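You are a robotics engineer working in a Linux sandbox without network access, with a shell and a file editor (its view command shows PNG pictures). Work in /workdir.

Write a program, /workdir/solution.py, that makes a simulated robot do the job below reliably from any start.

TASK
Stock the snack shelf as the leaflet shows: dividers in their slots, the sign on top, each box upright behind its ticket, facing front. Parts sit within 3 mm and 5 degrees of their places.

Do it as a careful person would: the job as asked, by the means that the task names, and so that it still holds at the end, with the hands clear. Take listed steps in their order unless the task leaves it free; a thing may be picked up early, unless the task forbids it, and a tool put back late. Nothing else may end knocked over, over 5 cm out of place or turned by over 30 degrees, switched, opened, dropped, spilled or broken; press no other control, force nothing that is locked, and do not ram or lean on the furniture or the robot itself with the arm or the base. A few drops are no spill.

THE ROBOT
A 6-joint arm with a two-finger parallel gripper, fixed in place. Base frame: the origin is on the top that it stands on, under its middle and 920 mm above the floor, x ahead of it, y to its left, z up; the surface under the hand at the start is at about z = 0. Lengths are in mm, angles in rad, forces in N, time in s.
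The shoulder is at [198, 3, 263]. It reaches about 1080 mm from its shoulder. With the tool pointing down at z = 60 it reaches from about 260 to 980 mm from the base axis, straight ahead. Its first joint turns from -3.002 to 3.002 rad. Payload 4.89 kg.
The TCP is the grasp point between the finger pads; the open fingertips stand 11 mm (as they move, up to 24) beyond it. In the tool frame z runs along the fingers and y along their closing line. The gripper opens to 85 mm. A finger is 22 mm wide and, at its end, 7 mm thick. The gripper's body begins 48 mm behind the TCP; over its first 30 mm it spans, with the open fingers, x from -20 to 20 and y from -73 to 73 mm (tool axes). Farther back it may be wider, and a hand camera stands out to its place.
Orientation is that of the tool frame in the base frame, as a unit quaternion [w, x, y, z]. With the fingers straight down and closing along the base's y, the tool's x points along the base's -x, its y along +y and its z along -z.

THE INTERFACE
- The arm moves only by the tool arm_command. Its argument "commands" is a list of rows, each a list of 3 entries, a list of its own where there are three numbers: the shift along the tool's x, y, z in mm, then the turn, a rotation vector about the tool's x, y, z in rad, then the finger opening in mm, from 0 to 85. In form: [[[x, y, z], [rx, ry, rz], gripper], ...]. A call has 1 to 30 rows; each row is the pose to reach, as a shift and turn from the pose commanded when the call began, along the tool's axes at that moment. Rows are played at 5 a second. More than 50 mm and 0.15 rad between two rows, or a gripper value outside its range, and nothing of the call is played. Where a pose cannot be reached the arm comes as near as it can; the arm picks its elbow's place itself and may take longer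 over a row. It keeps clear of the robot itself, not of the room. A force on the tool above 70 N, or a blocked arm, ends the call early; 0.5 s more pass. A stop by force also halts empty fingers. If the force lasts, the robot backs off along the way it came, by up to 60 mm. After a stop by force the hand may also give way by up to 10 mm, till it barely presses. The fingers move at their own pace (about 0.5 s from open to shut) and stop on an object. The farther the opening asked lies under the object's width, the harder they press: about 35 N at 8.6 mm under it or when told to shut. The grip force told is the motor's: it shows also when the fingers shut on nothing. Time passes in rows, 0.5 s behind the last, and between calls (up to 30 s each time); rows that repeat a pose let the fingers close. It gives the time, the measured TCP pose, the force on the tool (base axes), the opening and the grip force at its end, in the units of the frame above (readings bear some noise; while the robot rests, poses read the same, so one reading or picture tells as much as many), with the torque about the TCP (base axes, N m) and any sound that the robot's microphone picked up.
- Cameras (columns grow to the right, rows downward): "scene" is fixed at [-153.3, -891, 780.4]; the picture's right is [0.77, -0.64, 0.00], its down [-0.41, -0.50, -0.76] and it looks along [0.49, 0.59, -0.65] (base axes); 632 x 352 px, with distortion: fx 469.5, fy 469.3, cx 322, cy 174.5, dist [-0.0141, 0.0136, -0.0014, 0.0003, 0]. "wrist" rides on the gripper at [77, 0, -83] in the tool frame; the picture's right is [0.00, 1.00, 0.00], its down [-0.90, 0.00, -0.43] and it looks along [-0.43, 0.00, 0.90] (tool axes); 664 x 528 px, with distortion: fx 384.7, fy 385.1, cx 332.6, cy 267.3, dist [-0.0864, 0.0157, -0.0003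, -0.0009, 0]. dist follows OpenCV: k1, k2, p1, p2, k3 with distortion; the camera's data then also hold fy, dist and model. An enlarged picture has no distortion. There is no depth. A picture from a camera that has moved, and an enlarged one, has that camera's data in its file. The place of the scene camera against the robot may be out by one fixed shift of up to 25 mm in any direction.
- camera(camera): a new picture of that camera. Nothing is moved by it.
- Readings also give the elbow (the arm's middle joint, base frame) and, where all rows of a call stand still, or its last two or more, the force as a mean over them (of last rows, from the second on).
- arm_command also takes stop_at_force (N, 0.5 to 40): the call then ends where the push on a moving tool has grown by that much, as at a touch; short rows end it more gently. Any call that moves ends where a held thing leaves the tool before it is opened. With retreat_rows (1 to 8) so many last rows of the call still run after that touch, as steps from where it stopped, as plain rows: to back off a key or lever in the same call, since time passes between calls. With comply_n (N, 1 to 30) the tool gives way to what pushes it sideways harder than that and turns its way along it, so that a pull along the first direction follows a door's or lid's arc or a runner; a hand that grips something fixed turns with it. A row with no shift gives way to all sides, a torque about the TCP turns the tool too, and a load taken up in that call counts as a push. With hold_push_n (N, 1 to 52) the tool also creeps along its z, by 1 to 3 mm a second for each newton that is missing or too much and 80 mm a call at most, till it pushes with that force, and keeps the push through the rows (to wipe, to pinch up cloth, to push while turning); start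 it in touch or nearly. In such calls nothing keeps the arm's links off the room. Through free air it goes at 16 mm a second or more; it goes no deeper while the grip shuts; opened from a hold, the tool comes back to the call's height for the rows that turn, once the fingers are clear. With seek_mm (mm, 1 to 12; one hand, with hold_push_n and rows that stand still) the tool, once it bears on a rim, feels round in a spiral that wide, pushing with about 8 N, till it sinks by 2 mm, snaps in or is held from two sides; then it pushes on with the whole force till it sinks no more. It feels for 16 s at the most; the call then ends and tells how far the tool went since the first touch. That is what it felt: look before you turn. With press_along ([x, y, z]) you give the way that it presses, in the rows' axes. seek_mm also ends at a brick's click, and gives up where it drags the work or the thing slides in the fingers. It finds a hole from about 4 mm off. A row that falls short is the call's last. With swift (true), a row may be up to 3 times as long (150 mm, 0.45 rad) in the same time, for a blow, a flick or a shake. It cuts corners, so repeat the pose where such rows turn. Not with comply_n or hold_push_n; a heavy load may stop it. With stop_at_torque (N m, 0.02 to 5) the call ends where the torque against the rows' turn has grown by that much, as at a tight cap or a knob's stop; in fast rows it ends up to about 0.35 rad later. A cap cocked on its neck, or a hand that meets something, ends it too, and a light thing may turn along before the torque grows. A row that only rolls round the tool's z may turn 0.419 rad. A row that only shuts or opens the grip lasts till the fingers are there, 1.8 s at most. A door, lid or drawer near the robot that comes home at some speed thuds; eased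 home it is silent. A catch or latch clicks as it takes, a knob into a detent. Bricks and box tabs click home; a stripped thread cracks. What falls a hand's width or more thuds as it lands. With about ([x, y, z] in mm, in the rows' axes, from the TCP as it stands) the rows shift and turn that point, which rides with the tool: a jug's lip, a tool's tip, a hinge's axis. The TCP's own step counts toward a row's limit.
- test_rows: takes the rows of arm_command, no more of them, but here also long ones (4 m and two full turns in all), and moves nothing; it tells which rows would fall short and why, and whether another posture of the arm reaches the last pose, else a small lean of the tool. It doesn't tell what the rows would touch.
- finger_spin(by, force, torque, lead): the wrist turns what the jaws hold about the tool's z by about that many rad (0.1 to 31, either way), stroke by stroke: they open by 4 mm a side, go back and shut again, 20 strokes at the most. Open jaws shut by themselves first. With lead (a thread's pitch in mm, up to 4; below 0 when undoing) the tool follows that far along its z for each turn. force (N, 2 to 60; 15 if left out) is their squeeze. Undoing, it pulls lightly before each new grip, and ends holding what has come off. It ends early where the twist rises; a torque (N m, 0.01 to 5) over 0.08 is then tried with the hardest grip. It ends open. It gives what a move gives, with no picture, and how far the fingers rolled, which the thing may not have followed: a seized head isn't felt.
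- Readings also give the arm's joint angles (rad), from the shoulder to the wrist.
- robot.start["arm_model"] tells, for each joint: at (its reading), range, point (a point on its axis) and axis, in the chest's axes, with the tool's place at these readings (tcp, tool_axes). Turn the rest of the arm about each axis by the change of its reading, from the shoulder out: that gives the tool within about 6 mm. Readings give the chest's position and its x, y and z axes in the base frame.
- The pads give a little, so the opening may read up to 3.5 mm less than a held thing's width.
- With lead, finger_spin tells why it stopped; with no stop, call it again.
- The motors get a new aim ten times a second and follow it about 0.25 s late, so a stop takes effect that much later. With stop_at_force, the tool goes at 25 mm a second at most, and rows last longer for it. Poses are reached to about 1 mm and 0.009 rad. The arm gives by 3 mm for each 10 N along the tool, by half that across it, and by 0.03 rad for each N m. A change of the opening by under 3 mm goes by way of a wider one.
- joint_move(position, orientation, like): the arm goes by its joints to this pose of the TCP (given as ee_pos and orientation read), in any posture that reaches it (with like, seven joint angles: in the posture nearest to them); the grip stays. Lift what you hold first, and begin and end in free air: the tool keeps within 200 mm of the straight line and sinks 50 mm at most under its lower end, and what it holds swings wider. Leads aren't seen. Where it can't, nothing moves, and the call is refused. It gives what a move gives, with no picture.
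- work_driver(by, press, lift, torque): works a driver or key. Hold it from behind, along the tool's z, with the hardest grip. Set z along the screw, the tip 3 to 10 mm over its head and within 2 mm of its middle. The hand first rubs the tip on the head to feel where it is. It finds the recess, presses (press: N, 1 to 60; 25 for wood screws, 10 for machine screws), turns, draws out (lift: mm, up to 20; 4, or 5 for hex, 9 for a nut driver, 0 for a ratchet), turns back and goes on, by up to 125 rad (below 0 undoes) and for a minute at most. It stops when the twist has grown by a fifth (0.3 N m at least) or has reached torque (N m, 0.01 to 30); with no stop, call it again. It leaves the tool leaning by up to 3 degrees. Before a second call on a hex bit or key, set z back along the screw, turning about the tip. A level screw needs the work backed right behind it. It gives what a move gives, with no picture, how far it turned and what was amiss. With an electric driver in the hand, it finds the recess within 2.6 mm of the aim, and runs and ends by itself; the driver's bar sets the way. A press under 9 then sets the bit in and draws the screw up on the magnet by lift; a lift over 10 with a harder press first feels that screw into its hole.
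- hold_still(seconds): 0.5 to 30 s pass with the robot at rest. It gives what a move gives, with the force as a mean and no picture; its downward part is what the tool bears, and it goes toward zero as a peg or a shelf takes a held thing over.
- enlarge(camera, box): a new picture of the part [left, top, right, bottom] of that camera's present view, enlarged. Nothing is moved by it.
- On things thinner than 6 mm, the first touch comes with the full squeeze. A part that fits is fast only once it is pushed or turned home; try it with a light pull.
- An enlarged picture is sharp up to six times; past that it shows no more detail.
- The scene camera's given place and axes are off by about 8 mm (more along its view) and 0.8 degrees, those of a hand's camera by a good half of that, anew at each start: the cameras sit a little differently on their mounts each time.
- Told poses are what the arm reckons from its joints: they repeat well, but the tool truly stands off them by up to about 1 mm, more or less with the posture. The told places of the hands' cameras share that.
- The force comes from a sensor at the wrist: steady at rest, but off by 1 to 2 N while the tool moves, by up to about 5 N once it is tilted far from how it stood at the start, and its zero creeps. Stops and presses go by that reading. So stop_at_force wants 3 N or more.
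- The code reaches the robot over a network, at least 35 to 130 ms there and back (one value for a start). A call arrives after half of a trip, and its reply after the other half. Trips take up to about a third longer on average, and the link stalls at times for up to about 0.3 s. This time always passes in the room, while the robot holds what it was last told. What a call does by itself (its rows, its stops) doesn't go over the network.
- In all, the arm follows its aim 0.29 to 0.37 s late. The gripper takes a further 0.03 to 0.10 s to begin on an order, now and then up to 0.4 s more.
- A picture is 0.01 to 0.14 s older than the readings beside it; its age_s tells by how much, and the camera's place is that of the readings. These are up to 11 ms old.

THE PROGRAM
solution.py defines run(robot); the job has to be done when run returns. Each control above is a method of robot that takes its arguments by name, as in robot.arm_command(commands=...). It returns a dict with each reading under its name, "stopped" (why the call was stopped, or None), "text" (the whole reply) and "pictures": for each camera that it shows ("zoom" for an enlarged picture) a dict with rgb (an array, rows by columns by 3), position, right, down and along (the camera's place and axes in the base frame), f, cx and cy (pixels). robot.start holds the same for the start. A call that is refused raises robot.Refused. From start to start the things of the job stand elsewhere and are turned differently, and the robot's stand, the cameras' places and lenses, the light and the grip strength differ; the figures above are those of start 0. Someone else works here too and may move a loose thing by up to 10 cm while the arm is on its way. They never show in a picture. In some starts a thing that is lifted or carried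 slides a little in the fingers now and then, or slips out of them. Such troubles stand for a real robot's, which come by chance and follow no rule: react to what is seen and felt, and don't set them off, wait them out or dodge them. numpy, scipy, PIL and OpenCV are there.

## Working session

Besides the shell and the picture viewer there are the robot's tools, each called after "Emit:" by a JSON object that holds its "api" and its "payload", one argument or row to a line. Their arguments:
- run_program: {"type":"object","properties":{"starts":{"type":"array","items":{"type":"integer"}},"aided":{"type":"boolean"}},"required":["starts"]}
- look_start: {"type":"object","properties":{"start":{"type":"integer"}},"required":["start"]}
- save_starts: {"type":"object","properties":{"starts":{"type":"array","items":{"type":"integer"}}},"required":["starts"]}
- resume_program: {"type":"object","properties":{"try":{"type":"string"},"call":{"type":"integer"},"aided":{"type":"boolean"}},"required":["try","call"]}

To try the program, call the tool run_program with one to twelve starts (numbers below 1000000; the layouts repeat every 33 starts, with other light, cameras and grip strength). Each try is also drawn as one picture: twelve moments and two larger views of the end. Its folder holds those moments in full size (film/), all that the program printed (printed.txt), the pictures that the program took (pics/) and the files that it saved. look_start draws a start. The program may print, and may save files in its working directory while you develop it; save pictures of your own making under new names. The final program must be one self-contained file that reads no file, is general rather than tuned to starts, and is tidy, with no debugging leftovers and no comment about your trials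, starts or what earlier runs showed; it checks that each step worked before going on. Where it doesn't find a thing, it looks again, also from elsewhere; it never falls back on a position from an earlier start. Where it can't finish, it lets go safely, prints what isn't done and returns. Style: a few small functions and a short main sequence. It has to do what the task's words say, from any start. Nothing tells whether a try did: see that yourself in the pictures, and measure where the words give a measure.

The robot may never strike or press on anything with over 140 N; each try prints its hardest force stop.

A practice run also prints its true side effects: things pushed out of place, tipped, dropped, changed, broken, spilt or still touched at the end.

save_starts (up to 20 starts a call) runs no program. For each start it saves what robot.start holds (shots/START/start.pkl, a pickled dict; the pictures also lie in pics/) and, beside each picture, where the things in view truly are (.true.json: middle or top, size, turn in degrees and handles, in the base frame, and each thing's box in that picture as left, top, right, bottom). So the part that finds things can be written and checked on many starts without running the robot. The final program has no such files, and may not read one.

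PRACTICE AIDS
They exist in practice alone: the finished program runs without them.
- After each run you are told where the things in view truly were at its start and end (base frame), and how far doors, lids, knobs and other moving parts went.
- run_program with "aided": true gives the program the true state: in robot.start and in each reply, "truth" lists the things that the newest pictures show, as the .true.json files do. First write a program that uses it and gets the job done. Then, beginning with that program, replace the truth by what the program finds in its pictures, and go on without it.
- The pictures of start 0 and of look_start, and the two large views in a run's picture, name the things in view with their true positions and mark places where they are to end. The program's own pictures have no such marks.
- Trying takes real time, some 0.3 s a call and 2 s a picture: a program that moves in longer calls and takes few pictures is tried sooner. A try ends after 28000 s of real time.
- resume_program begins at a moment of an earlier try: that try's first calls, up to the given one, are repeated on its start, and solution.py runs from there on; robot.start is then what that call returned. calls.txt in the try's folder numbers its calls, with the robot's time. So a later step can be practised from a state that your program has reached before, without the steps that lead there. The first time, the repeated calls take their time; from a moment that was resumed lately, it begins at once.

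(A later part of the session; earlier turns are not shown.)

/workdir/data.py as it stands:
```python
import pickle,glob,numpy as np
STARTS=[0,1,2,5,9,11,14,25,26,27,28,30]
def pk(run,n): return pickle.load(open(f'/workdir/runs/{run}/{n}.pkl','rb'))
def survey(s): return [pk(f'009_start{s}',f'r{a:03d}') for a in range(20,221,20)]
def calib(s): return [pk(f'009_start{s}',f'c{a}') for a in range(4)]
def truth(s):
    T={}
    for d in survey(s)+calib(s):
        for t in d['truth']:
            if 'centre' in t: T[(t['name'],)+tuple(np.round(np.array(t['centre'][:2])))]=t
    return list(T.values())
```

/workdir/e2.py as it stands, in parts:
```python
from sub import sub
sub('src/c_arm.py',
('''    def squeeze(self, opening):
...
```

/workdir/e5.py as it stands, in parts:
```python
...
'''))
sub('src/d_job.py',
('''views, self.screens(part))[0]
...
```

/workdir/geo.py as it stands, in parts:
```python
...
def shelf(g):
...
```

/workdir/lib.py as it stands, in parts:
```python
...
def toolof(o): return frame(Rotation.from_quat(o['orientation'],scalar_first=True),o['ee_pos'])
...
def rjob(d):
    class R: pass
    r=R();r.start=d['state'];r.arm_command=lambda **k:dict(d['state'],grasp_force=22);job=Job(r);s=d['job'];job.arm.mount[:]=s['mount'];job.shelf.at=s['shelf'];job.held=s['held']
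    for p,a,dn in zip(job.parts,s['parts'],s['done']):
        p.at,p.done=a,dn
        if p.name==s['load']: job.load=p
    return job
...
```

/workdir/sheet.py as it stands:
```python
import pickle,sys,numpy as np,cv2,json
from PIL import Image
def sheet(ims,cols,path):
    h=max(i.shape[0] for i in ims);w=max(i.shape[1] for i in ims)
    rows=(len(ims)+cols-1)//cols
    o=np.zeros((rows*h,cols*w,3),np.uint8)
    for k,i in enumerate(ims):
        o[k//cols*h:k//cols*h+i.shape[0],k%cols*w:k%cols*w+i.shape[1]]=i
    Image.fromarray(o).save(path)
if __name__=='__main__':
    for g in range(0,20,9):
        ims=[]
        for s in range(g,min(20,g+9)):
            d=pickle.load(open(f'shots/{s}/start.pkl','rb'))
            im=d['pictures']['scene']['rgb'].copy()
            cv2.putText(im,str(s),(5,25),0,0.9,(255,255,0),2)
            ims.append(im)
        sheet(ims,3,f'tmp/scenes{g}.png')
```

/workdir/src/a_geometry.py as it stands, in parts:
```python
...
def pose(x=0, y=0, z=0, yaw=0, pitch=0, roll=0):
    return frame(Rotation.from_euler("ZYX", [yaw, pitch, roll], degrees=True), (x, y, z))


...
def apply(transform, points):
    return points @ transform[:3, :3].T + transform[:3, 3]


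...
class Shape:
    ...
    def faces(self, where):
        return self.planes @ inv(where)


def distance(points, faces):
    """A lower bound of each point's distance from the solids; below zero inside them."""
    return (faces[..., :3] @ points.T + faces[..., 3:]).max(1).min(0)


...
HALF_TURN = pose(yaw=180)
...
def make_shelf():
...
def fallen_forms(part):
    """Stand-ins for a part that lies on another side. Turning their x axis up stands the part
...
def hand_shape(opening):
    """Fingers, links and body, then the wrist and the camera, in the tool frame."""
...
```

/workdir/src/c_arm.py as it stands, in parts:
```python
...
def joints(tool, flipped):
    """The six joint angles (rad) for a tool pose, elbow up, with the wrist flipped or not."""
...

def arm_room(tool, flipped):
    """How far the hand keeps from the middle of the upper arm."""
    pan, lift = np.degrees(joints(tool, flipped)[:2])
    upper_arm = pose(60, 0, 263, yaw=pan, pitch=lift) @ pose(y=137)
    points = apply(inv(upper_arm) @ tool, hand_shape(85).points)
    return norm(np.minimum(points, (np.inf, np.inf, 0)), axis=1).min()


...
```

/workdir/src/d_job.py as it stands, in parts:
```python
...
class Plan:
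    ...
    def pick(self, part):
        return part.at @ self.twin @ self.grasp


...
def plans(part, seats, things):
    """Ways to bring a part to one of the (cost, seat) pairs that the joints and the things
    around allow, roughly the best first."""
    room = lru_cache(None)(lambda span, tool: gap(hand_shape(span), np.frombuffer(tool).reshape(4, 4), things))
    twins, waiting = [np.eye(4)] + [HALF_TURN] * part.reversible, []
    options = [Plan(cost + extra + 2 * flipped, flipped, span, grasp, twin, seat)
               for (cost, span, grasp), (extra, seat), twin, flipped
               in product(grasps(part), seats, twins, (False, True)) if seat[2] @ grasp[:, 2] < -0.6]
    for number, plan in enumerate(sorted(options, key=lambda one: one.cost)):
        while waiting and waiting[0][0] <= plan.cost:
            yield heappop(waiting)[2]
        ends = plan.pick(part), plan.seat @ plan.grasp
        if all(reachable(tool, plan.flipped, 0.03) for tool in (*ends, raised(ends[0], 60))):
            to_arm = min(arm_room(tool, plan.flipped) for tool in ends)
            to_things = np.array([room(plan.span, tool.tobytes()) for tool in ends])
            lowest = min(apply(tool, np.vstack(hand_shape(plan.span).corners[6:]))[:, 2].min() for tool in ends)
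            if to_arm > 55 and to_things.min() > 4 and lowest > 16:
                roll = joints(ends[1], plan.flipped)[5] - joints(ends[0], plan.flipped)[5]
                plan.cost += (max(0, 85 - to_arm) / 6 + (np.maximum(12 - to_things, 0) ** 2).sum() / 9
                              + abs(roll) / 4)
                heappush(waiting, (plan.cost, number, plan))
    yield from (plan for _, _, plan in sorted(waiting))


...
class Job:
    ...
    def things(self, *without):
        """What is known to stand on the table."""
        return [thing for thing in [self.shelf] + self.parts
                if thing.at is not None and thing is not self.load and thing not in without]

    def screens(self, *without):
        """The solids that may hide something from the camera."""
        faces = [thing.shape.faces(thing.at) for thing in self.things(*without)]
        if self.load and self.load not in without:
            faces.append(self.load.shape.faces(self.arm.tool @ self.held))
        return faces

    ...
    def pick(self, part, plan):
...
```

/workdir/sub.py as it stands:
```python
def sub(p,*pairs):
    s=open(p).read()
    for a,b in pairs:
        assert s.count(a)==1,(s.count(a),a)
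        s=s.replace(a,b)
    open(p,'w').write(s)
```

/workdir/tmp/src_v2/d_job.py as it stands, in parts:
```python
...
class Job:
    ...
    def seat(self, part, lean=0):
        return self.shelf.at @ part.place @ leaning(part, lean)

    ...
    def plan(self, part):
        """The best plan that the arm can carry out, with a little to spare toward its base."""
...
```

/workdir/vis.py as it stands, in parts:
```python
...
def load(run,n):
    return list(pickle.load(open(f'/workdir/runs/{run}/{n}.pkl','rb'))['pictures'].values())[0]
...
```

```bash
cd /workdir; cat > e6.py <<'E'
from sub import sub
sub('src/c_arm.py',
('''def arm_room(tool, flipped):
    """How far the hand keeps from the middle of the upper arm."""
    pan, lift = np.degrees(joints(tool, flipped)[:2])
    upper_arm = pose(60, 0, 263, yaw=pan, pitch=lift) @ pose(y=137)
    points = apply(inv(upper_arm) @ tool, hand_shape(85).points)
    return norm(np.minimum(points, (np.inf, np.inf, 0)), axis=1).min()
''','''def arm_room(tool, flipped, faces):
    """How far the middle of the upper arm keeps from the hand, and that of the forearm from solids."""
    pan, lift, elbow = np.degrees(joints(tool, flipped)[:3])
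    shoulder = pose(60, 0, 263, yaw=pan, pitch=lift)
    hand = apply(inv(shoulder @ pose(y=137)) @ tool, hand_shape(85).points)
    forearm = np.array([(0, 7, 270), (0, 7, 330), (0, 7, 392), (0, 70, 392), (0, 134, 392)])
    return min(norm(np.minimum(hand, (np.inf, np.inf, 0)), axis=1).min(),
               distance(apply(shoulder @ pose(z=425, pitch=elbow), forearm), faces).min())
'''))
sub('src/d_job.py',
('''arm_room(tool, plan.flipped) for''','''arm_room(tool, plan.flipped, solids) for'''),
('''    twins, waiting = [np.eye(4)] + [HALF_TURN] * part.reversible, []
''','''    solids = np.vstack([thing.shape.faces(thing.at) for thing in things])
    twins, waiting = [np.eye(4)] + [HALF_TURN] * part.reversible, []
'''))
E
python3 e6.py; cat > t63.py <<'E'
from lib import *
import pickle,os
def fore(tool,flipped,faces):
    pan, lift, elbow = np.degrees(joints(tool, flipped)[:3])
    shoulder = pose(60, 0, 263, yaw=pan, pitch=lift)
    forearm = np.array([(0, 7, 270), (0, 7, 330), (0, 7, 392), (0, 70, 392), (0, 134, 392)])
    P=apply(shoulder @ pose(z=425, pitch=elbow), forearm)
    return distance(P, faces),P
fs=sorted(glob.glob('runs/064_start146/v*.pkl'));d=pickle.load(open(fs[-2],'rb'));job=rjob(d);t=toolof(d['state']);print(t[:3,3])
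for z in (107.9,80,68.4,40):
    t[2,3]=z;print(z,*fore(t,False,np.vstack(job.screens())))
m=[]
for f in glob.glob('runs/064_*/v*.pkl'):
    d=pickle.load(open(f,'rb'))
    if d['job']['shelf'] is None: continue
    class J: pass
    S=make_shelf().shape.faces(d['job']['shelf']) if 0 else None
    job.shelf.at=d['job']['shelf']
    for p,a in zip(job.parts,d['job']['parts']): p.at=a
    m.append((fore(toolof(d['state']),d['state']['joint angles'][5]<0,np.vstack(job.screens()))[0].min().round(),f[5:]))
print(sorted(m)[:14])
E
python3 t63.py | sed 's/np.float64//g'
```

```text
[485.4  90.7 226.7]
107.9 [206.31 154.5  100.97 100.97 100.97] [[ 295.71 -108.1   436.67]
 [ 322.87 -121.46  384.86]
 [ 350.94 -135.26  331.33]
 [ 378.74  -78.72  331.33]
 [ 406.98  -21.29  331.33]]
80 [183.64 129.26  75.87  73.07  73.07] [[ 304.67 -112.5   414.  ]
 [ 327.42 -123.69  359.62]
 [ 350.94 -135.26  303.43]
 [ 378.74  -78.72  303.43]
 [ 406.98  -21.29  303.43]]
68.4 [173.91 118.61  75.87  61.47  61.47] [[ 308.45 -114.37  404.27]
 [ 329.35 -124.64  348.97]
 [ 350.94 -135.26  291.83]
 [ 378.74  -78.72  291.83]
 [ 406.98  -21.29  291.83]]
40 [149.33  92.15  75.87  43.23  33.07] [[ 317.74 -118.93  379.69]
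 [ 334.07 -126.96  322.51]
 [ 350.94 -135.26  263.43]
 [ 378.74  -78.72  263.43]
 [ 406.98  -21.29  263.43]]
[((59.0), '064_start146/v091.pkl'), ((60.0), '064_start146/v085.pkl'), ((60.0), '064_start146/v086.pkl'), ((60.0), '064_start146/v087.pkl'), ((60.0), '064_start146/v089.pkl'), ((61.0), '064_start146/v090.pkl'), ((61.0), '064_start146/v092.pkl'), ((62.0), '064_start146/v088.pkl'), ((91.0), '064_start133/v088.pkl'), ((91.0), '064_start144/v078.pkl'), ((91.0), '064_start148/v078.pkl'), ((91.0), '064_start160/v078.pkl'), ((92.0), '064_start145/v078.pkl'), ((92.0), '064_start145/v088.pkl')]
```

```bash
cd /workdir; cat > e7.py <<'E'
from sub import sub
sub('src/c_arm.py',
('''def arm_room(tool, flipped, faces):
    """How far the middle of the upper arm keeps from the hand, and that of the forearm from solids."""
    pan, lift, elbow = np.degrees(joints(tool, flipped)[:3])
    shoulder = pose(60, 0, 263, yaw=pan, pitch=lift)
    hand = apply(inv(shoulder @ pose(y=137)) @ tool, hand_shape(85).points)
    forearm = np.array([(0, 7, 270), (0, 7, 330), (0, 7, 392), (0, 70, 392), (0, 134, 392)])
    return min(norm(np.minimum(hand, (np.inf, np.inf, 0)), axis=1).min(),
               distance(apply(shoulder @ pose(z=425, pitch=elbow), forearm), faces).min())
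''','''def arm_room(tool, flipped):
    """How far the hand keeps from the middle of the upper arm."""
    pan, lift = np.degrees(joints(tool, flipped)[:2])
    upper_arm = pose(60, 0, 263, yaw=pan, pitch=lift) @ pose(y=137)
    points = apply(inv(upper_arm) @ tool, hand_shape(85).points)
    return norm(np.minimum(points, (np.inf, np.inf, 0)), axis=1).min()


def forearm(tool, flipped):
    """Points along the middle of the forearm's end and of the wrist joint there."""
    pan, lift, elbow = np.degrees(joints(tool, flipped)[:3])
    return apply(pose(60, 0, 263, yaw=pan, pitch=lift) @ pose(z=425, pitch=elbow),
                 np.array([(0, 7, 270), (0, 7, 330), (0, 7, 392), (0, 70, 392), (0, 134, 392)]))
'''))
sub('src/d_job.py',
('''arm_room(tool, plan.flipped, solids) for''','''arm_room(tool, plan.flipped) for'''),
('''            lowest = min(apply(tool, np.vstack(hand_shape(plan.span).corners[6:]))[:, 2].min() for tool in ends)
            if to_arm > 55 and to_things.min() > 4 and lowest > 16:
''','''            body = np.vstack(hand_shape(plan.span).corners[6:])
            if to_arm > 55 and to_things.min() > 4 and all(
                    apply(tool, body)[:, 2].min() > 16
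                    and distance(forearm(tool, plan.flipped), solids).min() > 72 for tool in ends):
'''))
E
python3 e7.py; ./build.sh; python3 sim.py "[0,1,2]" | cut -c1-260; cat > t64.py <<'E'
from lib import *
import pickle,os
fs=sorted(glob.glob('runs/064_start146/v*.pkl'));d=pickle.load(open(fs[-2],'rb'));job=rjob(d)
g=next(p for p in job.parts if p.name=='gummies');f=next(f for f in fallen_forms(g) if f.size==(60,54,30));f.at=pose(485.7,94.5,30.2,-89.3)
job.spots=[np.array(s) for s in ((541,84),(540,0),(540,40),(580,40))]
for fin,seats in job.seats(f):
  t0=time.time()
  for pl in islice(plans(f,seats,job.things(f)),6): print(fin,pl.cost,pl.flipped,pl.span,pl.pick(f)[:3,2:].T.ravel(),(pl.seat@pl.grasp)[:3,2:].T.ravel(),time.time()-t0)
E
python3 t64.py
```

```text
1387 solution.py
0 (328,-171) bac:Wd20 bac:d28 bac:d28 bac:d20 fro:Fd28 fro:Fd24 fro:Fd28 fro:d24 sig:d46 pre:d40 waf:d28l9 coc:d36l9 oat:d40l9 che:d40 gum:d36l7 min:d38t10l7 tof:d38t10l7 fig:d40l7 alm:d40l7
1 (278,184) bac:d28 bac:d20 bac:d28 bac:d32 fro:Fd28 fro:Fd32 fro:Fd28 fro:Fd32 sig:d46 pre:d40 waf:d28l9 coc:d36l9 oat:d40l9 che:d40 gum:Fd36l7 min:Fd32l7 tof:Fd40l7 fig:Fd40l7 alm:Fd40l7
2 (358,44) bac:d18t10 bac:d28 bac:d32 bac:d32 fro:d28 fro:d30t10 fro:Fd28 fro:Fd32 sig:d46 pre:d36 waf:d28l9 coc:d36l9 oat:d40l9 che:d40 gum:d36l7 min:Fd40l7 tof:Fd40l7 fig:Fd40l7 alm:Fd40l7
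False 21.739132517310637 True 54 [ -0.01   0.64  -0.77 485.6  103.09  23.3 ] [ -0.    -0.77  -0.64 541.    92.1   21.41] 0.8736200332641602
False 21.918103336054784 True 54 [ -0.01   0.64  -0.77 485.6  103.09  23.3 ] [  0.54  -0.54  -0.64 535.27  89.73  21.41] 0.9214162826538086
False 22.12771050936434 True 54 [ -0.01   0.77  -0.64 485.88  79.73  22.24] [  0.45  -0.45  -0.77 536.02  88.98  44.77] 0.9774246215820312
False 22.313535674156107 True 54 [ -0.01   0.64  -0.77 485.6  103.09  23.3 ] [  0.     0.77  -0.64 541.    75.9   21.41] 0.9775991439819336
False 22.385945140530858 True 54 [ -0.01   0.77  -0.64 485.88  79.73  22.24] [ -0.    -0.64  -0.77 541.    91.04  44.77] 0.977694034576416
False 22.68098082874191 True 54 [ -0.01   0.64  -0.77 485.6  103.09  23.3 ] [ -0.    -0.77  -0.64 540.     8.1   21.41] 1.0234577655792236
False 6.000253584319008 True 60 [ -0.    -0.    -1.   485.7   94.5   19.49] [ -0.     0.    -1.   541.    84.    19.29] 0.9153475761413574
False 6.196095956530354 True 60 [ -0.    -0.    -1.   485.7   94.5   19.49] [ -0.    -0.    -1.   541.    84.    19.29] 1.126288890838623
False 6.19660312516837 True 60 [ -0.    -0.    -1.   485.7   94.5   19.49] [ -0.     0.    -1.   541.    84.    19.29] 1.1265065670013428
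False 6.3924454973797165 True 60 [ -0.    -0.    -1.   485.7   94.5   19.49] [ -0.    -0.    -1.   541.    84.    19.29] 1.183434009552002
False 6.392952666017732 True 60 [ -0.    -0.    -1.   485.7   94.5   19.49] [  0.     0.    -1.   541.    84.    19.29] 1.183614730834961
False 6.588795038229078 True 60 [ -0.    -0.    -1.   485.7   94.5   19.49] [  0.    -0.    -1.   541.    84.    19.29] 1.183699131011963
```

```bash
cd /workdir; cat > t63.py <<'E'
from lib import *
import pickle,os
m=[];job=None
for f in glob.glob('runs/063_*/v*.pkl')+glob.glob('runs/061_*/v*.pkl'):
    d=pickle.load(open(f,'rb'))
    if d['job']['shelf'] is None: continue
    job=job or rjob(d);job.load=None
    job.shelf.at=d['job']['shelf']
    for p,a in zip(job.parts,d['job']['parts']): p.at=a
    m.append((distance(forearm(toolof(d['state']),d['state']['joint angles'][5]<0),np.vstack(job.screens())).min().round(),f[5:],d['job']['load']))
print(sorted(m,key=lambda o:o[0])[:10])
E
python3 t63.py | sed 's/np.float64//g'
```

```text
[((71.0), '063_start132/v120.pkl', 'toffee'), ((72.0), '063_start132/v115.pkl', 'mints'), ((76.0), '061_start58/v108.pkl', 'mints'), ((85.0), '063_start133/v080.pkl', 'mints'), ((87.0), '063_start132/v112.pkl', 'gummies'), ((88.0), '063_start133/v078.pkl', 'mints'), ((90.0), '063_start153/v078.pkl', 'gummies'), ((91.0), '063_start137/v088.pkl', 'toffee'), ((91.0), '063_start143/v088.pkl', 'toffee'), ((91.0), '063_start132/v122.pkl', 'toffee')]
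```

```bash
cd /workdir; sed -i 's/solids).min() > 72/solids).min() > 67/' src/d_job.py; ./build.sh
```

```text
1387 solution.py
```

Emit:
{"api": "run_program", "payload": {
  "starts": [146,162,165,166,167,168,169,170,186,187,190,191],
  "aided": true
}}

```text
start 146: the program ran to its end; ended at 930 s after 718 calls; force stops 0; side effects: none; picture: runs/065_start146/film.png
truly, at the start (base frame, mm): stepped snack shelf middle [345.0, 28.0, 56.0], turned -85.0 degrees; gummy box middle [268.0, 432.0, 34.0], turned 164.0 degrees; shelf divider middle [270.0, 380.0, 30.0], turned -94.0 degrees; mint box middle [339.0, 325.0, 39.0], turned -93.0 degrees; shelf divider middle [268.0, 351.0, 30.0], turned -94.0 degrees; toffee box middle [410.0, 320.0, 37.0], turned -92.0 degrees; shelf divider middle [279.0, -338.0, 30.0], turned -93.0 degrees; fig roll box middle [335.0, -306.0, 41.0], turned 86.0 degrees; shelf divider middle [280.0, -308.0, 30.0], turned -93.0 degrees; almond box middle [348.0, -405.0, 38.0], turned -92.0 degrees; pretzel box middle [418.0, 434.0, 54.0], turned -95.0 degrees; shelf divider middle [266.0, 321.0, 30.0], turned -94.0 degrees; wafer box middle [346.0, 439.0, 52.0], turned -97.0 degrees; shelf divider middle [264.0, 291.0, 30.0], turned -94.0 degrees; cocoa box middle [419.0, -408.0, 56.0], turned -91.0 degrees; shelf divider middle [282.0, -278.0, 30.0], turned -93.0 degrees
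truly, at the end (base frame, mm): stepped snack shelf middle [345.0, 28.0, 56.0], turned -85.0 degrees; gummy box middle [275.0, 190.0, 52.0], turned -85.0 degrees; shelf divider middle [376.0, -84.0, 90.0], turned -85.0 degrees; mint box middle [283.0, 118.0, 57.0], turned -85.0 degrees; shelf divider middle [371.0, -22.0, 90.0], turned -85.0 degrees; toffee box middle [290.0, 36.0, 55.0], turned -85.0 degrees; shelf divider middle [357.0, 133.0, 90.0], turned -85.0 degrees; fig roll box middle [297.0, -49.0, 59.0], turned -85.0 degrees; shelf divider middle [363.0, 58.0, 90.0], turned -85.0 degrees; almond box middle [305.0, -137.0, 56.0], turned -85.0 degrees; pretzel box middle [352.0, 180.0, 128.0], turned -85.0 degrees; shelf divider middle [286.0, 74.0, 34.0], turned -85.0 degrees; wafer box middle [359.0, 96.0, 126.0], turned -85.0 degrees; shelf divider middle [302.0, -96.0, 34.0], turned 95.0 degrees; cocoa box middle [367.0, 18.0, 130.0], turned -85.0 degrees; shelf divider middle [265.0, -276.0, 33.0], turned -88.0 degrees
front divider 3: stopped in row 7: the held thing left the tool; the commanded pose is now the measured one
front divider 3: it was not found
front divider 3: it was not found
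front divider 3: it was not found
Not done: ['front divider 3']

start 162: the program ran to its end; ended at 909 s after 702 calls; force stops 0; side effects: none; picture: runs/065_start162/film.png
truly, at the start (base frame, mm): stepped snack shelf middle [387.0, 32.0, 56.0], turned -89.0 degrees; gummy box middle [283.0, 469.0, 34.0], turned -86.0 degrees; shelf divider middle [286.0, 395.0, 30.0], turned -88.0 degrees; mint box middle [359.0, 346.0, 39.0], turned -87.0 degrees; shelf divider middle [286.0, 365.0, 30.0], turned -88.0 degrees; toffee box middle [431.0, 348.0, 37.0], turned -86.0 degrees; fig roll box middle [353.0, -266.0, 41.0], turned -91.0 degrees; almond box middle [362.0, -364.0, 38.0], turned 72.0 degrees; pretzel box middle [428.0, 462.0, 54.0], turned -89.0 degrees; shelf divider middle [287.0, 335.0, 30.0], turned -88.0 degrees; wafer box middle [356.0, 460.0, 52.0], turned -91.0 degrees; shelf divider middle [288.0, 305.0, 30.0], turned -88.0 degrees; cocoa box middle [429.0, -377.0, 56.0], turned -86.0 degrees; oat box middle [296.0, -385.0, 50.0], turned -53.0 degrees; cheese bite box middle [425.0, -263.0, 54.0], turned -89.0 degrees; header sign middle [489.0, 407.0, 77.0], turned -88.0 degrees
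truly, at the end (base frame, mm): stepped snack shelf middle [387.0, 32.0, 56.0], turned -89.0 degrees; gummy box middle [328.0, 200.0, 52.0], turned -89.0 degrees; shelf divider middle [286.0, 394.0, 30.0], turned -88.0 degrees; mint box middle [330.0, 127.0, 57.0], turned -89.0 degrees; shelf divider middle [331.0, 82.0, 34.0], turned -88.0 degrees; toffee box middle [332.0, 45.0, 55.0], turned -89.0 degrees; shelf divider middle [409.0, -19.0, 90.0], turned -89.0 degrees; fig roll box middle [333.0, -40.0, 59.0], turned -89.0 degrees; almond box middle [335.0, -129.0, 56.0], turned -88.0 degrees; pretzel box middle [404.0, 184.0, 128.0], turned -89.0 degrees; shelf divider middle [330.0, 169.0, 34.0], turned -89.0 degrees; wafer box middle [407.0, 99.0, 126.0], turned -89.0 degrees; shelf divider middle [333.0, 8.0, 34.0], turned -89.0 degrees; cocoa box middle [407.0, 22.0, 130.0], turned -89.0 degrees; shelf divider middle [407.0, 62.0, 90.0], turned -89.0 degrees; oat box middle [411.0, -50.0, 124.0], turned -89.0 degrees
front divider 4: it is not where it was seen
front divider 4: it was not found
front divider 4: it was not found
front divider 4: it was not found
Not done: ['front divider 4']

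start 165: the program ran to its end; ended at 860 s after 530 calls; force stops 0; side effects: none; picture: runs/065_start165/film.png
truly, at the start (base frame, mm): stepped snack shelf middle [328.0, -171.0, 56.0], turned 86.0 degrees; gummy box middle [300.0, 230.0, 34.0], turned -20.0 degrees; shelf divider middle [296.0, 189.0, 30.0], turned -96.0 degrees; mint box middle [362.0, 131.0, 39.0], turned -95.0 degrees; shelf divider middle [293.0, 159.0, 30.0], turned -96.0 degrees; toffee box middle [434.0, 124.0, 37.0], turned -94.0 degrees; shelf divider middle [288.0, -512.0, 30.0], turned -91.0 degrees; fig roll box middle [361.0, -463.0, 41.0], turned -94.0 degrees; shelf divider middle [289.0, -482.0, 30.0], turned -91.0 degrees; almond box middle [359.0, -577.0, 38.0], turned -90.0 degrees; pretzel box middle [445.0, 238.0, 54.0], turned -97.0 degrees; shelf divider middle [290.0, 130.0, 30.0], turned -96.0 degrees; wafer box middle [373.0, 245.0, 52.0], turned -99.0 degrees; shelf divider middle [287.0, 100.0, 30.0], turned -96.0 degrees; cocoa box middle [431.0, -578.0, 56.0], turned -89.0 degrees; shelf divider middle [290.0, -452.0, 30.0], turned -91.0 degrees
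truly, at the end (base frame, mm): stepped snack shelf middle [328.0, -171.0, 56.0], turned 86.0 degrees; gummy box middle [372.0, -342.0, 52.0], turned 86.0 degrees; shelf divider middle [311.0, -118.0, 90.0], turned -94.0 degrees; mint box middle [376.0, -270.0, 57.0], turned 86.0 degrees; shelf divider middle [384.0, -152.0, 34.0], turned -94.0 degrees; toffee box middle [383.0, -188.0, 55.0], turned 86.0 degrees; shelf divider middle [391.0, -55.0, 34.0], turned -94.0 degrees; fig roll box middle [388.0, -102.0, 59.0], turned 86.0 degrees; shelf divider middle [305.0, -199.0, 90.0], turned -94.0 degrees; almond box middle [395.0, -15.0, 56.0], turned 86.0 degrees; pretzel box middle [297.0, -321.0, 128.0], turned 86.0 degrees; shelf divider middle [378.0, -226.0, 34.0], turned -94.0 degrees; wafer box middle [303.0, -234.0, 126.0], turned 86.0 degrees; shelf divider middle [373.0, -312.0, 34.0], turned -94.0 degrees; cocoa box middle [308.0, -157.0, 130.0], turned 86.0 degrees; shelf divider middle [301.0, -273.0, 90.0], turned -94.0 degrees
Not done: []

start 166: the program ran to its end; ended at 930 s after 602 calls; force stops 0; side effects: none; picture: runs/065_start166/film.png
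truly, at the start (base frame, mm): stepped snack shelf middle [277.0, 185.0, 56.0], turned -49.0 degrees; gummy box middle [-52.0, 458.0, 34.0], turned -40.0 degrees; shelf divider middle [3.0, 409.0, 30.0], turned -42.0 degrees; mint box middle [89.0, 428.0, 39.0], turned -41.0 degrees; shelf divider middle [25.0, 389.0, 30.0], turned -42.0 degrees; toffee box middle [129.0, 480.0, 37.0], turned -123.0 degrees; shelf divider middle [502.0, -96.0, 30.0], turned -43.0 degrees; fig roll box middle [514.0, -8.0, 41.0], turned -46.0 degrees; shelf divider middle [480.0, -75.0, 30.0], turned -43.0 degrees; almond box middle [598.0, -85.0, 38.0], turned -42.0 degrees; pretzel box middle [69.0, 557.0, 54.0], turned 150.0 degrees; shelf divider middle [47.0, 368.0, 30.0], turned -42.0 degrees; wafer box middle [-2.0, 493.0, 52.0], turned -71.0 degrees; shelf divider middle [70.0, 348.0, 30.0], turned -42.0 degrees; cocoa box middle [646.0, -32.0, 56.0], turned -41.0 degrees; shelf divider middle [458.0, -55.0, 30.0], turned -43.0 degrees
truly, at the end (base frame, mm): stepped snack shelf middle [277.0, 185.0, 56.0], turned -49.0 degrees; gummy box middle [125.0, 278.0, 52.0], turned -49.0 degrees; shelf divider middle [310.0, 54.0, 47.0], turned 134.0 degrees; mint box middle [175.0, 222.0, 57.0], turned -50.0 degrees; shelf divider middle [225.0, 278.0, 90.0], turned -50.0 degrees; toffee box middle [226.0, 160.0, 55.0], turned -49.0 degrees; shelf divider middle [146.0, 254.0, 34.0], turned -49.0 degrees; fig roll box middle [283.0, 95.0, 59.0], turned -50.0 degrees; shelf divider middle [367.0, 112.0, 90.0], turned -49.0 degrees; almond box middle [340.0, 28.0, 56.0], turned -50.0 degrees; pretzel box middle [194.0, 315.0, 128.0], turned -49.0 degrees; shelf divider middle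 [326.0, 160.0, 90.0], turned -50.0 degrees; wafer box middle [249.0, 249.0, 126.0], turned -49.0 degrees; shelf divider middle [273.0, 221.0, 90.0], turned -49.0 degrees; cocoa box middle [300.0, 191.0, 130.0], turned -50.0 degrees; shelf divider middle [251.0, 132.0, 34.0], turned -49.0 degrees
mints: stopped in row 7: the held thing left the tool; the commanded pose is now the measured one
Not done: []

start 167: the program ran to its end; ended at 1145 s after 865 calls; force stops 2, the hardest at 70 N; side effects: snack wafer broken; picture: runs/065_start167/film.png
truly, at the start (base frame, mm): stepped snack shelf middle [358.0, 43.0, 56.0], turned -90.0 degrees; gummy box middle [291.0, 507.0, 34.0], turned 78.0 degrees; shelf divider middle [293.0, 414.0, 30.0], turned -89.0 degrees; mint box middle [368.0, 347.0, 39.0], turned -134.0 degrees; shelf divider middle [293.0, 384.0, 30.0], turned -89.0 degrees; toffee box middle [437.0, 365.0, 37.0], turned -87.0 degrees; shelf divider middle [288.0, -332.0, 30.0], turned -87.0 degrees; fig roll box middle [357.0, -277.0, 41.0], turned -90.0 degrees; shelf divider middle [286.0, -302.0, 30.0], turned -87.0 degrees; almond box middle [381.0, -392.0, 38.0], turned -74.0 degrees; pretzel box middle [436.0, 479.0, 54.0], turned -90.0 degrees; shelf divider middle [293.0, 354.0, 30.0], turned -89.0 degrees; wafer box middle [372.0, 491.0, 52.0], turned -38.0 degrees; shelf divider middle [294.0, 324.0, 30.0], turned -89.0 degrees; cocoa box middle [435.0, -387.0, 56.0], turned -85.0 degrees; shelf divider middle [285.0, -272.0, 30.0], turned -87.0 degrees
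truly, at the end (base frame, mm): stepped snack shelf middle [358.0, 43.0, 56.0], turned -90.0 degrees; gummy box middle [304.0, 213.0, 52.0], turned -90.0 degrees; shelf divider middle [303.0, 21.0, 34.0], turned -91.0 degrees; mint box middle [304.0, 139.0, 57.0], turned -91.0 degrees; shelf divider middle [304.0, 95.0, 34.0], turned -91.0 degrees; toffee box middle [304.0, 59.0, 55.0], turned -90.0 degrees; shelf divider middle [379.0, 147.0, 90.0], turned -91.0 degrees; fig roll box middle [303.0, -28.0, 59.0], turned -91.0 degrees; shelf divider middle [378.0, -70.0, 90.0], turned -91.0 degrees; almond box middle [303.0, -115.0, 56.0], turned -91.0 degrees; pretzel box middle [381.0, 195.0, 128.0], turned -90.0 degrees; shelf divider middle [305.0, 182.0, 34.0], turned -90.0 degrees; wafer box middle [370.0, 496.0, 52.0], turned -33.0 degrees; shelf divider middle [302.0, -76.0, 34.0], turned -90.0 degrees; cocoa box middle [379.0, 33.0, 130.0], turned -90.0 degrees; shelf divider middle [379.0, 73.0, 90.0], turned -91.0 degrees
wafers: it left the fingers
wafers: it left the fingers
wafers: it left the fingers
wafers: the grasp missed
gummies: there is no way there
Not done: ['wafers']

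start 168: the program ran to its end; ended at 806 s after 543 calls; force stops 0; side effects: snack wafer broken; picture: runs/065_start168/film.png
truly, at the start (base frame, mm): stepped snack shelf middle [344.0, -57.0, 56.0], turned -90.0 degrees; gummy box middle [261.0, 359.0, 34.0], turned -125.0 degrees; shelf divider middle [247.0, 292.0, 30.0], turned -92.0 degrees; mint box middle [308.0, 250.0, 39.0], turned -88.0 degrees; shelf divider middle [246.0, 262.0, 30.0], turned -92.0 degrees; toffee box middle [389.0, 236.0, 37.0], turned -90.0 degrees; shelf divider middle [277.0, -425.0, 30.0], turned -94.0 degrees; fig roll box middle [352.0, -379.0, 41.0], turned -97.0 degrees; shelf divider middle [279.0, -395.0, 30.0], turned -94.0 degrees; almond box middle [345.0, -492.0, 38.0], turned -93.0 degrees; pretzel box middle [393.0, 350.0, 54.0], turned -93.0 degrees; shelf divider middle [245.0, 232.0, 30.0], turned -92.0 degrees; wafer box middle [321.0, 353.0, 52.0], turned -95.0 degrees; shelf divider middle [244.0, 202.0, 30.0], turned -92.0 degrees; cocoa box middle [417.0, -497.0, 56.0], turned -92.0 degrees; shelf divider middle [281.0, -365.0, 30.0], turned -94.0 degrees
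truly, at the end (base frame, mm): stepped snack shelf middle [344.0, -57.0, 56.0], turned -90.0 degrees; gummy box middle [287.0, 111.0, 52.0], turned -90.0 degrees; shelf divider middle [366.0, -171.0, 90.0], turned -89.0 degrees; mint box middle [289.0, 38.0, 57.0], turned -89.0 degrees; shelf divider middle [288.0, 81.0, 34.0], turned -89.0 degrees; toffee box middle [288.0, -43.0, 55.0], turned -89.0 degrees; shelf divider middle [364.0, -108.0, 90.0], turned -89.0 degrees; fig roll box middle [289.0, -129.0, 59.0], turned -89.0 degrees; shelf divider middle [364.0, -27.0, 90.0], turned -89.0 degrees; almond box middle [290.0, -217.0, 56.0], turned -89.0 degrees; pretzel box middle [363.0, 96.0, 128.0], turned -89.0 degrees; shelf divider middle [289.0, -80.0, 34.0], turned -90.0 degrees; shelf divider middle [290.0, -177.0, 34.0], turned 90.0 degrees; cocoa box middle [364.0, -67.0, 130.0], turned -89.0 degrees; shelf divider middle [364.0, 47.0, 90.0], turned -90.0 degrees; oat box middle [365.0, -140.0, 124.0], turned -89.0 degrees
wafers: the grasp missed
wafers: the grasp missed
wafers: the grasp missed
wafers: the grasp missed
Not done: ['wafers']

start 169: the program ran to its end; ended at 709 s after 479 calls; force stops 0; side effects: none; picture: runs/065_start169/film.png
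truly, at the start (base frame, mm): stepped snack shelf middle [342.0, 27.0, 56.0], turned -93.0 degrees; gummy box middle [234.0, 445.0, 34.0], turned -78.0 degrees; shelf divider middle [247.0, 372.0, 30.0], turned -80.0 degrees; mint box middle [326.0, 334.0, 39.0], turned -79.0 degrees; shelf divider middle [252.0, 342.0, 30.0], turned -80.0 degrees; toffee box middle [397.0, 346.0, 37.0], turned -78.0 degrees; shelf divider middle [290.0, -345.0, 30.0], turned -89.0 degrees; fig roll box middle [361.0, -293.0, 41.0], turned -92.0 degrees; shelf divider middle [290.0, -315.0, 30.0], turned -89.0 degrees; almond box middle [364.0, -407.0, 38.0], turned -88.0 degrees; pretzel box middle [378.0, 458.0, 54.0], turned -81.0 degrees; shelf divider middle [257.0, 313.0, 30.0], turned -80.0 degrees; wafer box middle [307.0, 446.0, 52.0], turned -83.0 degrees; shelf divider middle [262.0, 283.0, 30.0], turned -80.0 degrees; cocoa box middle [436.0, -405.0, 56.0], turned -87.0 degrees; shelf divider middle [289.0, -285.0, 30.0], turned -89.0 degrees
truly, at the end (base frame, mm): stepped snack shelf middle [342.0, 27.0, 56.0], turned -93.0 degrees; gummy box middle [296.0, 199.0, 52.0], turned -93.0 degrees; shelf divider middle [281.0, -90.0, 34.0], turned -93.0 degrees; mint box middle [293.0, 125.0, 57.0], turned -93.0 degrees; shelf divider middle [290.0, 81.0, 34.0], turned -93.0 degrees; toffee box middle [288.0, 44.0, 55.0], turned -93.0 degrees; shelf divider middle [367.0, 130.0, 90.0], turned -93.0 degrees; fig roll box middle [284.0, -41.0, 59.0], turned -93.0 degrees; shelf divider middle [364.0, 55.0, 90.0], turned -93.0 degrees; almond box middle [279.0, -131.0, 56.0], turned -93.0 degrees; pretzel box middle [371.0, 177.0, 128.0], turned -93.0 degrees; shelf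 divider middle [286.0, 7.0, 34.0], turned -93.0 degrees; wafer box middle [366.0, 92.0, 126.0], turned -93.0 degrees; shelf divider middle [295.0, 168.0, 34.0], turned -93.0 degrees; cocoa box middle [361.0, 15.0, 130.0], turned -93.0 degrees; shelf divider middle [357.0, -88.0, 90.0], turned -93.0 degrees
Not done: []

start 170: the program ran to its end; ended at 808 s after 535 calls; force stops 0; side effects: snack wafer broken; picture: runs/065_start170/film.png
truly, at the start (base frame, mm): stepped snack shelf middle [369.0, -13.0, 56.0], turned -89.0 degrees; gummy box middle [316.0, 429.0, 34.0], turned -91.0 degrees; shelf divider middle [311.0, 355.0, 30.0], turned -93.0 degrees; mint box middle [380.0, 300.0, 39.0], turned -92.0 degrees; shelf divider middle [310.0, 325.0, 30.0], turned -93.0 degrees; toffee box middle [452.0, 296.0, 37.0], turned -91.0 degrees; shelf divider middle [277.0, -348.0, 30.0], turned -92.0 degrees; fig roll box middle [351.0, -300.0, 41.0], turned -95.0 degrees; shelf divider middle [278.0, -318.0, 30.0], turned -92.0 degrees; almond box middle [339.0, -425.0, 38.0], turned -122.0 degrees; pretzel box middle [459.0, 409.0, 54.0], turned -94.0 degrees; shelf divider middle [308.0, 295.0, 30.0], turned -93.0 degrees; wafer box middle [406.0, 417.0, 52.0], turned 88.0 degrees; shelf divider middle [306.0, 265.0, 30.0], turned -93.0 degrees; cocoa box middle [419.0, -417.0, 56.0], turned -90.0 degrees; shelf divider middle [280.0, -288.0, 30.0], turned -92.0 degrees
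truly, at the end (base frame, mm): stepped snack shelf middle [369.0, -13.0, 56.0], turned -89.0 degrees; gummy box middle [313.0, 156.0, 52.0], turned -89.0 degrees; shelf divider middle [316.0, -133.0, 34.0], turned 90.0 degrees; mint box middle [314.0, 82.0, 57.0], turned -90.0 degrees; shelf divider middle [314.0, 38.0, 34.0], turned -89.0 degrees; toffee box middle [314.0, 1.0, 55.0], turned -89.0 degrees; shelf divider middle [392.0, -126.0, 90.0], turned -89.0 degrees; fig roll box middle [315.0, -86.0, 59.0], turned -90.0 degrees; shelf divider middle [389.0, 92.0, 90.0], turned -90.0 degrees; almond box middle [317.0, -173.0, 56.0], turned -90.0 degrees; pretzel box middle [389.0, 139.0, 128.0], turned -90.0 degrees; shelf divider middle [314.0, 125.0, 34.0], turned -89.0 degrees; wafer box middle [390.0, 56.0, 126.0], turned -90.0 degrees; shelf divider middle [314.0, -37.0, 34.0], turned -89.0 degrees; cocoa box middle [390.0, -24.0, 130.0], turned -90.0 degrees; shelf divider middle [391.0, -64.0, 90.0], turned -90.0 degrees
fig rolls: stopped in row 8: the held thing left the tool; the commanded pose is now the measured one
Not done: []

start 186: the program ran to its end; ended at 789 s after 497 calls; force stops 0; side effects: none; picture: runs/065_start186/film.png
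truly, at the start (base frame, mm): stepped snack shelf middle [324.0, -164.0, 56.0], turned -96.0 degrees; gummy box middle [315.0, 279.0, 34.0], turned -95.0 degrees; shelf divider middle [306.0, 205.0, 30.0], turned -97.0 degrees; mint box middle [371.0, 146.0, 39.0], turned -96.0 degrees; shelf divider middle [302.0, 175.0, 30.0], turned -97.0 degrees; toffee box middle [443.0, 137.0, 37.0], turned -95.0 degrees; shelf divider middle [280.0, -532.0, 30.0], turned -84.0 degrees; fig roll box middle [346.0, -474.0, 41.0], turned -87.0 degrees; shelf divider middle [277.0, -502.0, 30.0], turned -84.0 degrees; almond box middle [358.0, -587.0, 38.0], turned -83.0 degrees; pretzel box middle [457.0, 250.0, 54.0], turned -98.0 degrees; shelf divider middle [299.0, 146.0, 30.0], turned -97.0 degrees; wafer box middle [385.0, 259.0, 52.0], turned -100.0 degrees; shelf divider middle [295.0, 116.0, 30.0], turned -97.0 degrees; cocoa box middle [430.0, -580.0, 56.0], turned -82.0 degrees; shelf divider middle [274.0, -473.0, 30.0], turned -84.0 degrees
truly, at the end (base frame, mm): stepped snack shelf middle [324.0, -164.0, 56.0], turned -96.0 degrees; gummy box middle [287.0, 10.0, 52.0], turned -96.0 degrees; shelf divider middle [275.0, -108.0, 34.0], turned -96.0 degrees; mint box middle [280.0, -63.0, 57.0], turned -96.0 degrees; shelf divider middle [267.0, -181.0, 34.0], turned -96.0 degrees; toffee box middle [271.0, -144.0, 55.0], turned -96.0 degrees; shelf divider middle [257.0, -277.0, 34.0], turned -96.0 degrees; fig roll box middle [263.0, -229.0, 59.0], turned -96.0 degrees; shelf divider middle [332.0, -280.0, 90.0], turned -96.0 degrees; almond box middle [252.0, -317.0, 56.0], turned -97.0 degrees; pretzel box middle [361.0, -16.0, 128.0], turned -96.0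 degrees; shelf divider middle [285.0, -21.0, 34.0], turned -96.0 degrees; wafer box middle [352.0, -100.0, 126.0], turned -96.0 degrees; shelf divider middle [356.0, -63.0, 90.0], turned -96.0 degrees; cocoa box middle [343.0, -177.0, 130.0], turned -97.0 degrees; shelf divider middle [348.0, -137.0, 90.0], turned -96.0 degrees
Not done: []

start 187: the program ran to its end; ended at 818 s after 540 calls; force stops 0; side effects: none; picture: runs/065_start187/film.png
truly, at the start (base frame, mm): stepped snack shelf middle [289.0, 173.0, 56.0], turned -44.0 degrees; shelf divider middle [-2.0, 404.0, 30.0], turned -53.0 degrees; mint box middle [87.0, 406.0, 39.0], turned -52.0 degrees; shelf divider middle [16.0, 380.0, 30.0], turned -53.0 degrees; toffee box middle [126.0, 459.0, 37.0], turned -142.0 degrees; shelf divider middle [508.0, -106.0, 30.0], turned -45.0 degrees; fig roll box middle [523.0, -19.0, 41.0], turned -48.0 degrees; shelf divider middle [487.0, -85.0, 30.0], turned -45.0 degrees; almond box middle [620.0, -110.0, 38.0], turned -34.0 degrees; pretzel box middle [75.0, 541.0, 54.0], turned -54.0 degrees; shelf divider middle [34.0, 356.0, 30.0], turned -53.0 degrees; wafer box middle [18.0, 497.0, 52.0], turned -56.0 degrees; shelf divider middle [53.0, 332.0, 30.0], turned -53.0 degrees; cocoa box middle [654.0, -50.0, 56.0], turned -43.0 degrees; shelf divider middle [465.0, -63.0, 30.0], turned -45.0 degrees; oat box middle [560.0, -159.0, 50.0], turned -43.0 degrees
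truly, at the end (base frame, mm): stepped snack shelf middle [289.0, 173.0, 56.0], turned -44.0 degrees; gummy box middle [130.0, 252.0, 52.0], turned -45.0 degrees; shelf divider middle [152.0, 230.0, 34.0], turned -44.0 degrees; mint box middle [184.0, 200.0, 57.0], turned -44.0 degrees; shelf divider middle [215.0, 170.0, 34.0], turned -44.0 degrees; toffee box middle [242.0, 144.0, 55.0], turned -44.0 degrees; shelf divider middle [229.0, 260.0, 90.0], turned -44.0 degrees; fig roll box middle [301.0, 84.0, 59.0], turned -44.0 degrees; shelf divider middle [283.0, 208.0, 90.0], turned -44.0 degrees; almond box middle [365.0, 22.0, 56.0], turned -44.0 degrees; pretzel box middle [195.0, 293.0, 128.0], turned -44.0 degrees; shelf divider middle [268.0, 117.0, 34.0], turned -44.0 degrees; wafer box middle [256.0, 234.0, 126.0], turned -45.0 degrees; shelf divider middle [337.0, 52.0, 34.0], turned 136.0 degrees; cocoa box middle [313.0, 181.0, 130.0], turned -45.0 degrees; shelf divider middle [385.0, 108.0, 90.0], turned -44.0 degrees
mints: stopped in row 15: the force on the tool changed by as much as was asked; the commanded pose now lies on the row's line, as far along as the tool got
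mints: stopped in row 15: the force on the tool changed by as much as was asked; the commanded pose now lies on the row's line, as far along as the tool got
Not done: []

start 190: the program ran to its end; ended at 823 s after 589 calls; force stops 0; side effects: none; picture: runs/065_start190/film.png
truly, at the start (base frame, mm): stepped snack shelf middle [322.0, -167.0, 56.0], turned -89.0 degrees; gummy box middle [299.0, 257.0, 34.0], turned -148.0 degrees; shelf divider middle [302.0, 206.0, 30.0], turned -96.0 degrees; mint box middle [368.0, 147.0, 39.0], turned -95.0 degrees; shelf divider middle [299.0, 176.0, 30.0], turned -96.0 degrees; toffee box middle [440.0, 140.0, 37.0], turned -94.0 degrees; shelf divider middle [282.0, -542.0, 30.0], turned -92.0 degrees; fig roll box middle [356.0, -494.0, 41.0], turned -95.0 degrees; almond box middle [351.0, -608.0, 38.0], turned -91.0 degrees; shelf divider middle [296.0, 146.0, 30.0], turned -96.0 degrees; wafer box middle [380.0, 261.0, 52.0], turned -99.0 degrees; shelf divider middle [292.0, 116.0, 30.0], turned -96.0 degrees; cocoa box middle [423.0, -611.0, 56.0], turned -90.0 degrees; shelf divider middle [284.0, -482.0, 30.0], turned -92.0 degrees; oat box middle [279.0, -616.0, 50.0], turned -90.0 degrees; shelf divider middle [286.0, -452.0, 30.0], turned -92.0 degrees
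truly, at the end (base frame, mm): stepped snack shelf middle [322.0, -167.0, 56.0], turned -89.0 degrees; gummy box middle [264.0, 3.0, 52.0], turned -89.0 degrees; shelf divider middle [343.0, -281.0, 90.0], turned -90.0 degrees; mint box middle [265.0, -74.0, 57.0], turned -90.0 degrees; shelf divider middle [267.0, -191.0, 34.0], turned -89.0 degrees; toffee box middle [265.0, -154.0, 55.0], turned -90.0 degrees; shelf divider middle [268.0, -288.0, 34.0], turned -89.0 degrees; fig roll box middle [266.0, -239.0, 59.0], turned -89.0 degrees; shelf divider middle [342.0, -218.0, 90.0], turned -89.0 degrees; almond box middle [267.0, -327.0, 56.0], turned -89.0 degrees; pretzel box middle [340.0, -15.0, 128.0], turned -90.0 degrees; shelf divider middle [266.0, -116.0, 34.0], turned -89.0 degrees; wafer box middle [341.0, -101.0, 126.0], turned -90.0 degrees; shelf divider middle [266.0, -30.0, 34.0], turned -90.0 degrees; cocoa box middle [342.0, -177.0, 130.0], turned -90.0 degrees; shelf divider middle [342.0, -138.0, 90.0], turned -89.0 degrees
front divider 4: it is not where it was seen
Not done: []

start 191: the program ran to its end; ended at 879 s after 655 calls; force stops 0; side effects: none; picture: runs/065_start191/film.png
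truly, at the start (base frame, mm): stepped snack shelf middle [288.0, 182.0, 56.0], turned -51.0 degrees; gummy box middle [-31.0, 442.0, 34.0], turned -158.0 degrees; shelf divider middle [-5.0, 409.0, 30.0], turned -49.0 degrees; mint box middle [95.0, 422.0, 39.0], turned 133.0 degrees; shelf divider middle [15.0, 386.0, 30.0], turned -49.0 degrees; toffee box middle [138.0, 465.0, 37.0], turned -47.0 degrees; shelf divider middle [511.0, -119.0, 30.0], turned -43.0 degrees; fig roll box middle [523.0, -31.0, 41.0], turned -46.0 degrees; shelf divider middle [490.0, -98.0, 30.0], turned -43.0 degrees; almond box middle [607.0, -109.0, 38.0], turned -42.0 degrees; pretzel box middle [63.0, 551.0, 54.0], turned -50.0 degrees; shelf divider middle [34.0, 364.0, 30.0], turned -49.0 degrees; wafer box middle [9.0, 504.0, 52.0], turned -52.0 degrees; shelf divider middle [54.0, 341.0, 30.0], turned -49.0 degrees; cocoa box middle [656.0, -56.0, 56.0], turned -41.0 degrees; shelf divider middle [468.0, -78.0, 30.0], turned -43.0 degrees
truly, at the end (base frame, mm): stepped snack shelf middle [288.0, 182.0, 56.0], turned -51.0 degrees; gummy box middle [138.0, 277.0, 52.0], turned -50.0 degrees; shelf divider middle [377.0, 108.0, 90.0], turned -51.0 degrees; mint box middle [186.0, 220.0, 57.0], turned -50.0 degrees; shelf divider middle [214.0, 188.0, 34.0], turned -51.0 degrees; toffee box middle [237.0, 158.0, 55.0], turned -50.0 degrees; shelf divider middle [239.0, 276.0, 90.0], turned -50.0 degrees; fig roll box middle [290.0, 92.0, 59.0], turned -51.0 degrees; shelf divider middle [286.0, 218.0, 90.0], turned -50.0 degrees; almond box middle [346.0, 24.0, 56.0], turned -51.0 degrees; pretzel box middle [207.0, 314.0, 128.0], turned -50.0 degrees; shelf divider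 middle [262.0, 130.0, 34.0], turned -51.0 degrees; wafer box middle [262.0, 246.0, 126.0], turned -51.0 degrees; shelf divider middle [54.0, 341.0, 30.0], turned -49.0 degrees; cocoa box middle [311.0, 187.0, 130.0], turned -51.0 degrees; shelf divider middle [337.0, 155.0, 90.0], turned -51.0 degrees
front divider 4: it was not found
front divider 4: it was not found
front divider 4: it was not found
front divider 4: it was not found
Not done: ['front divider 4']
```

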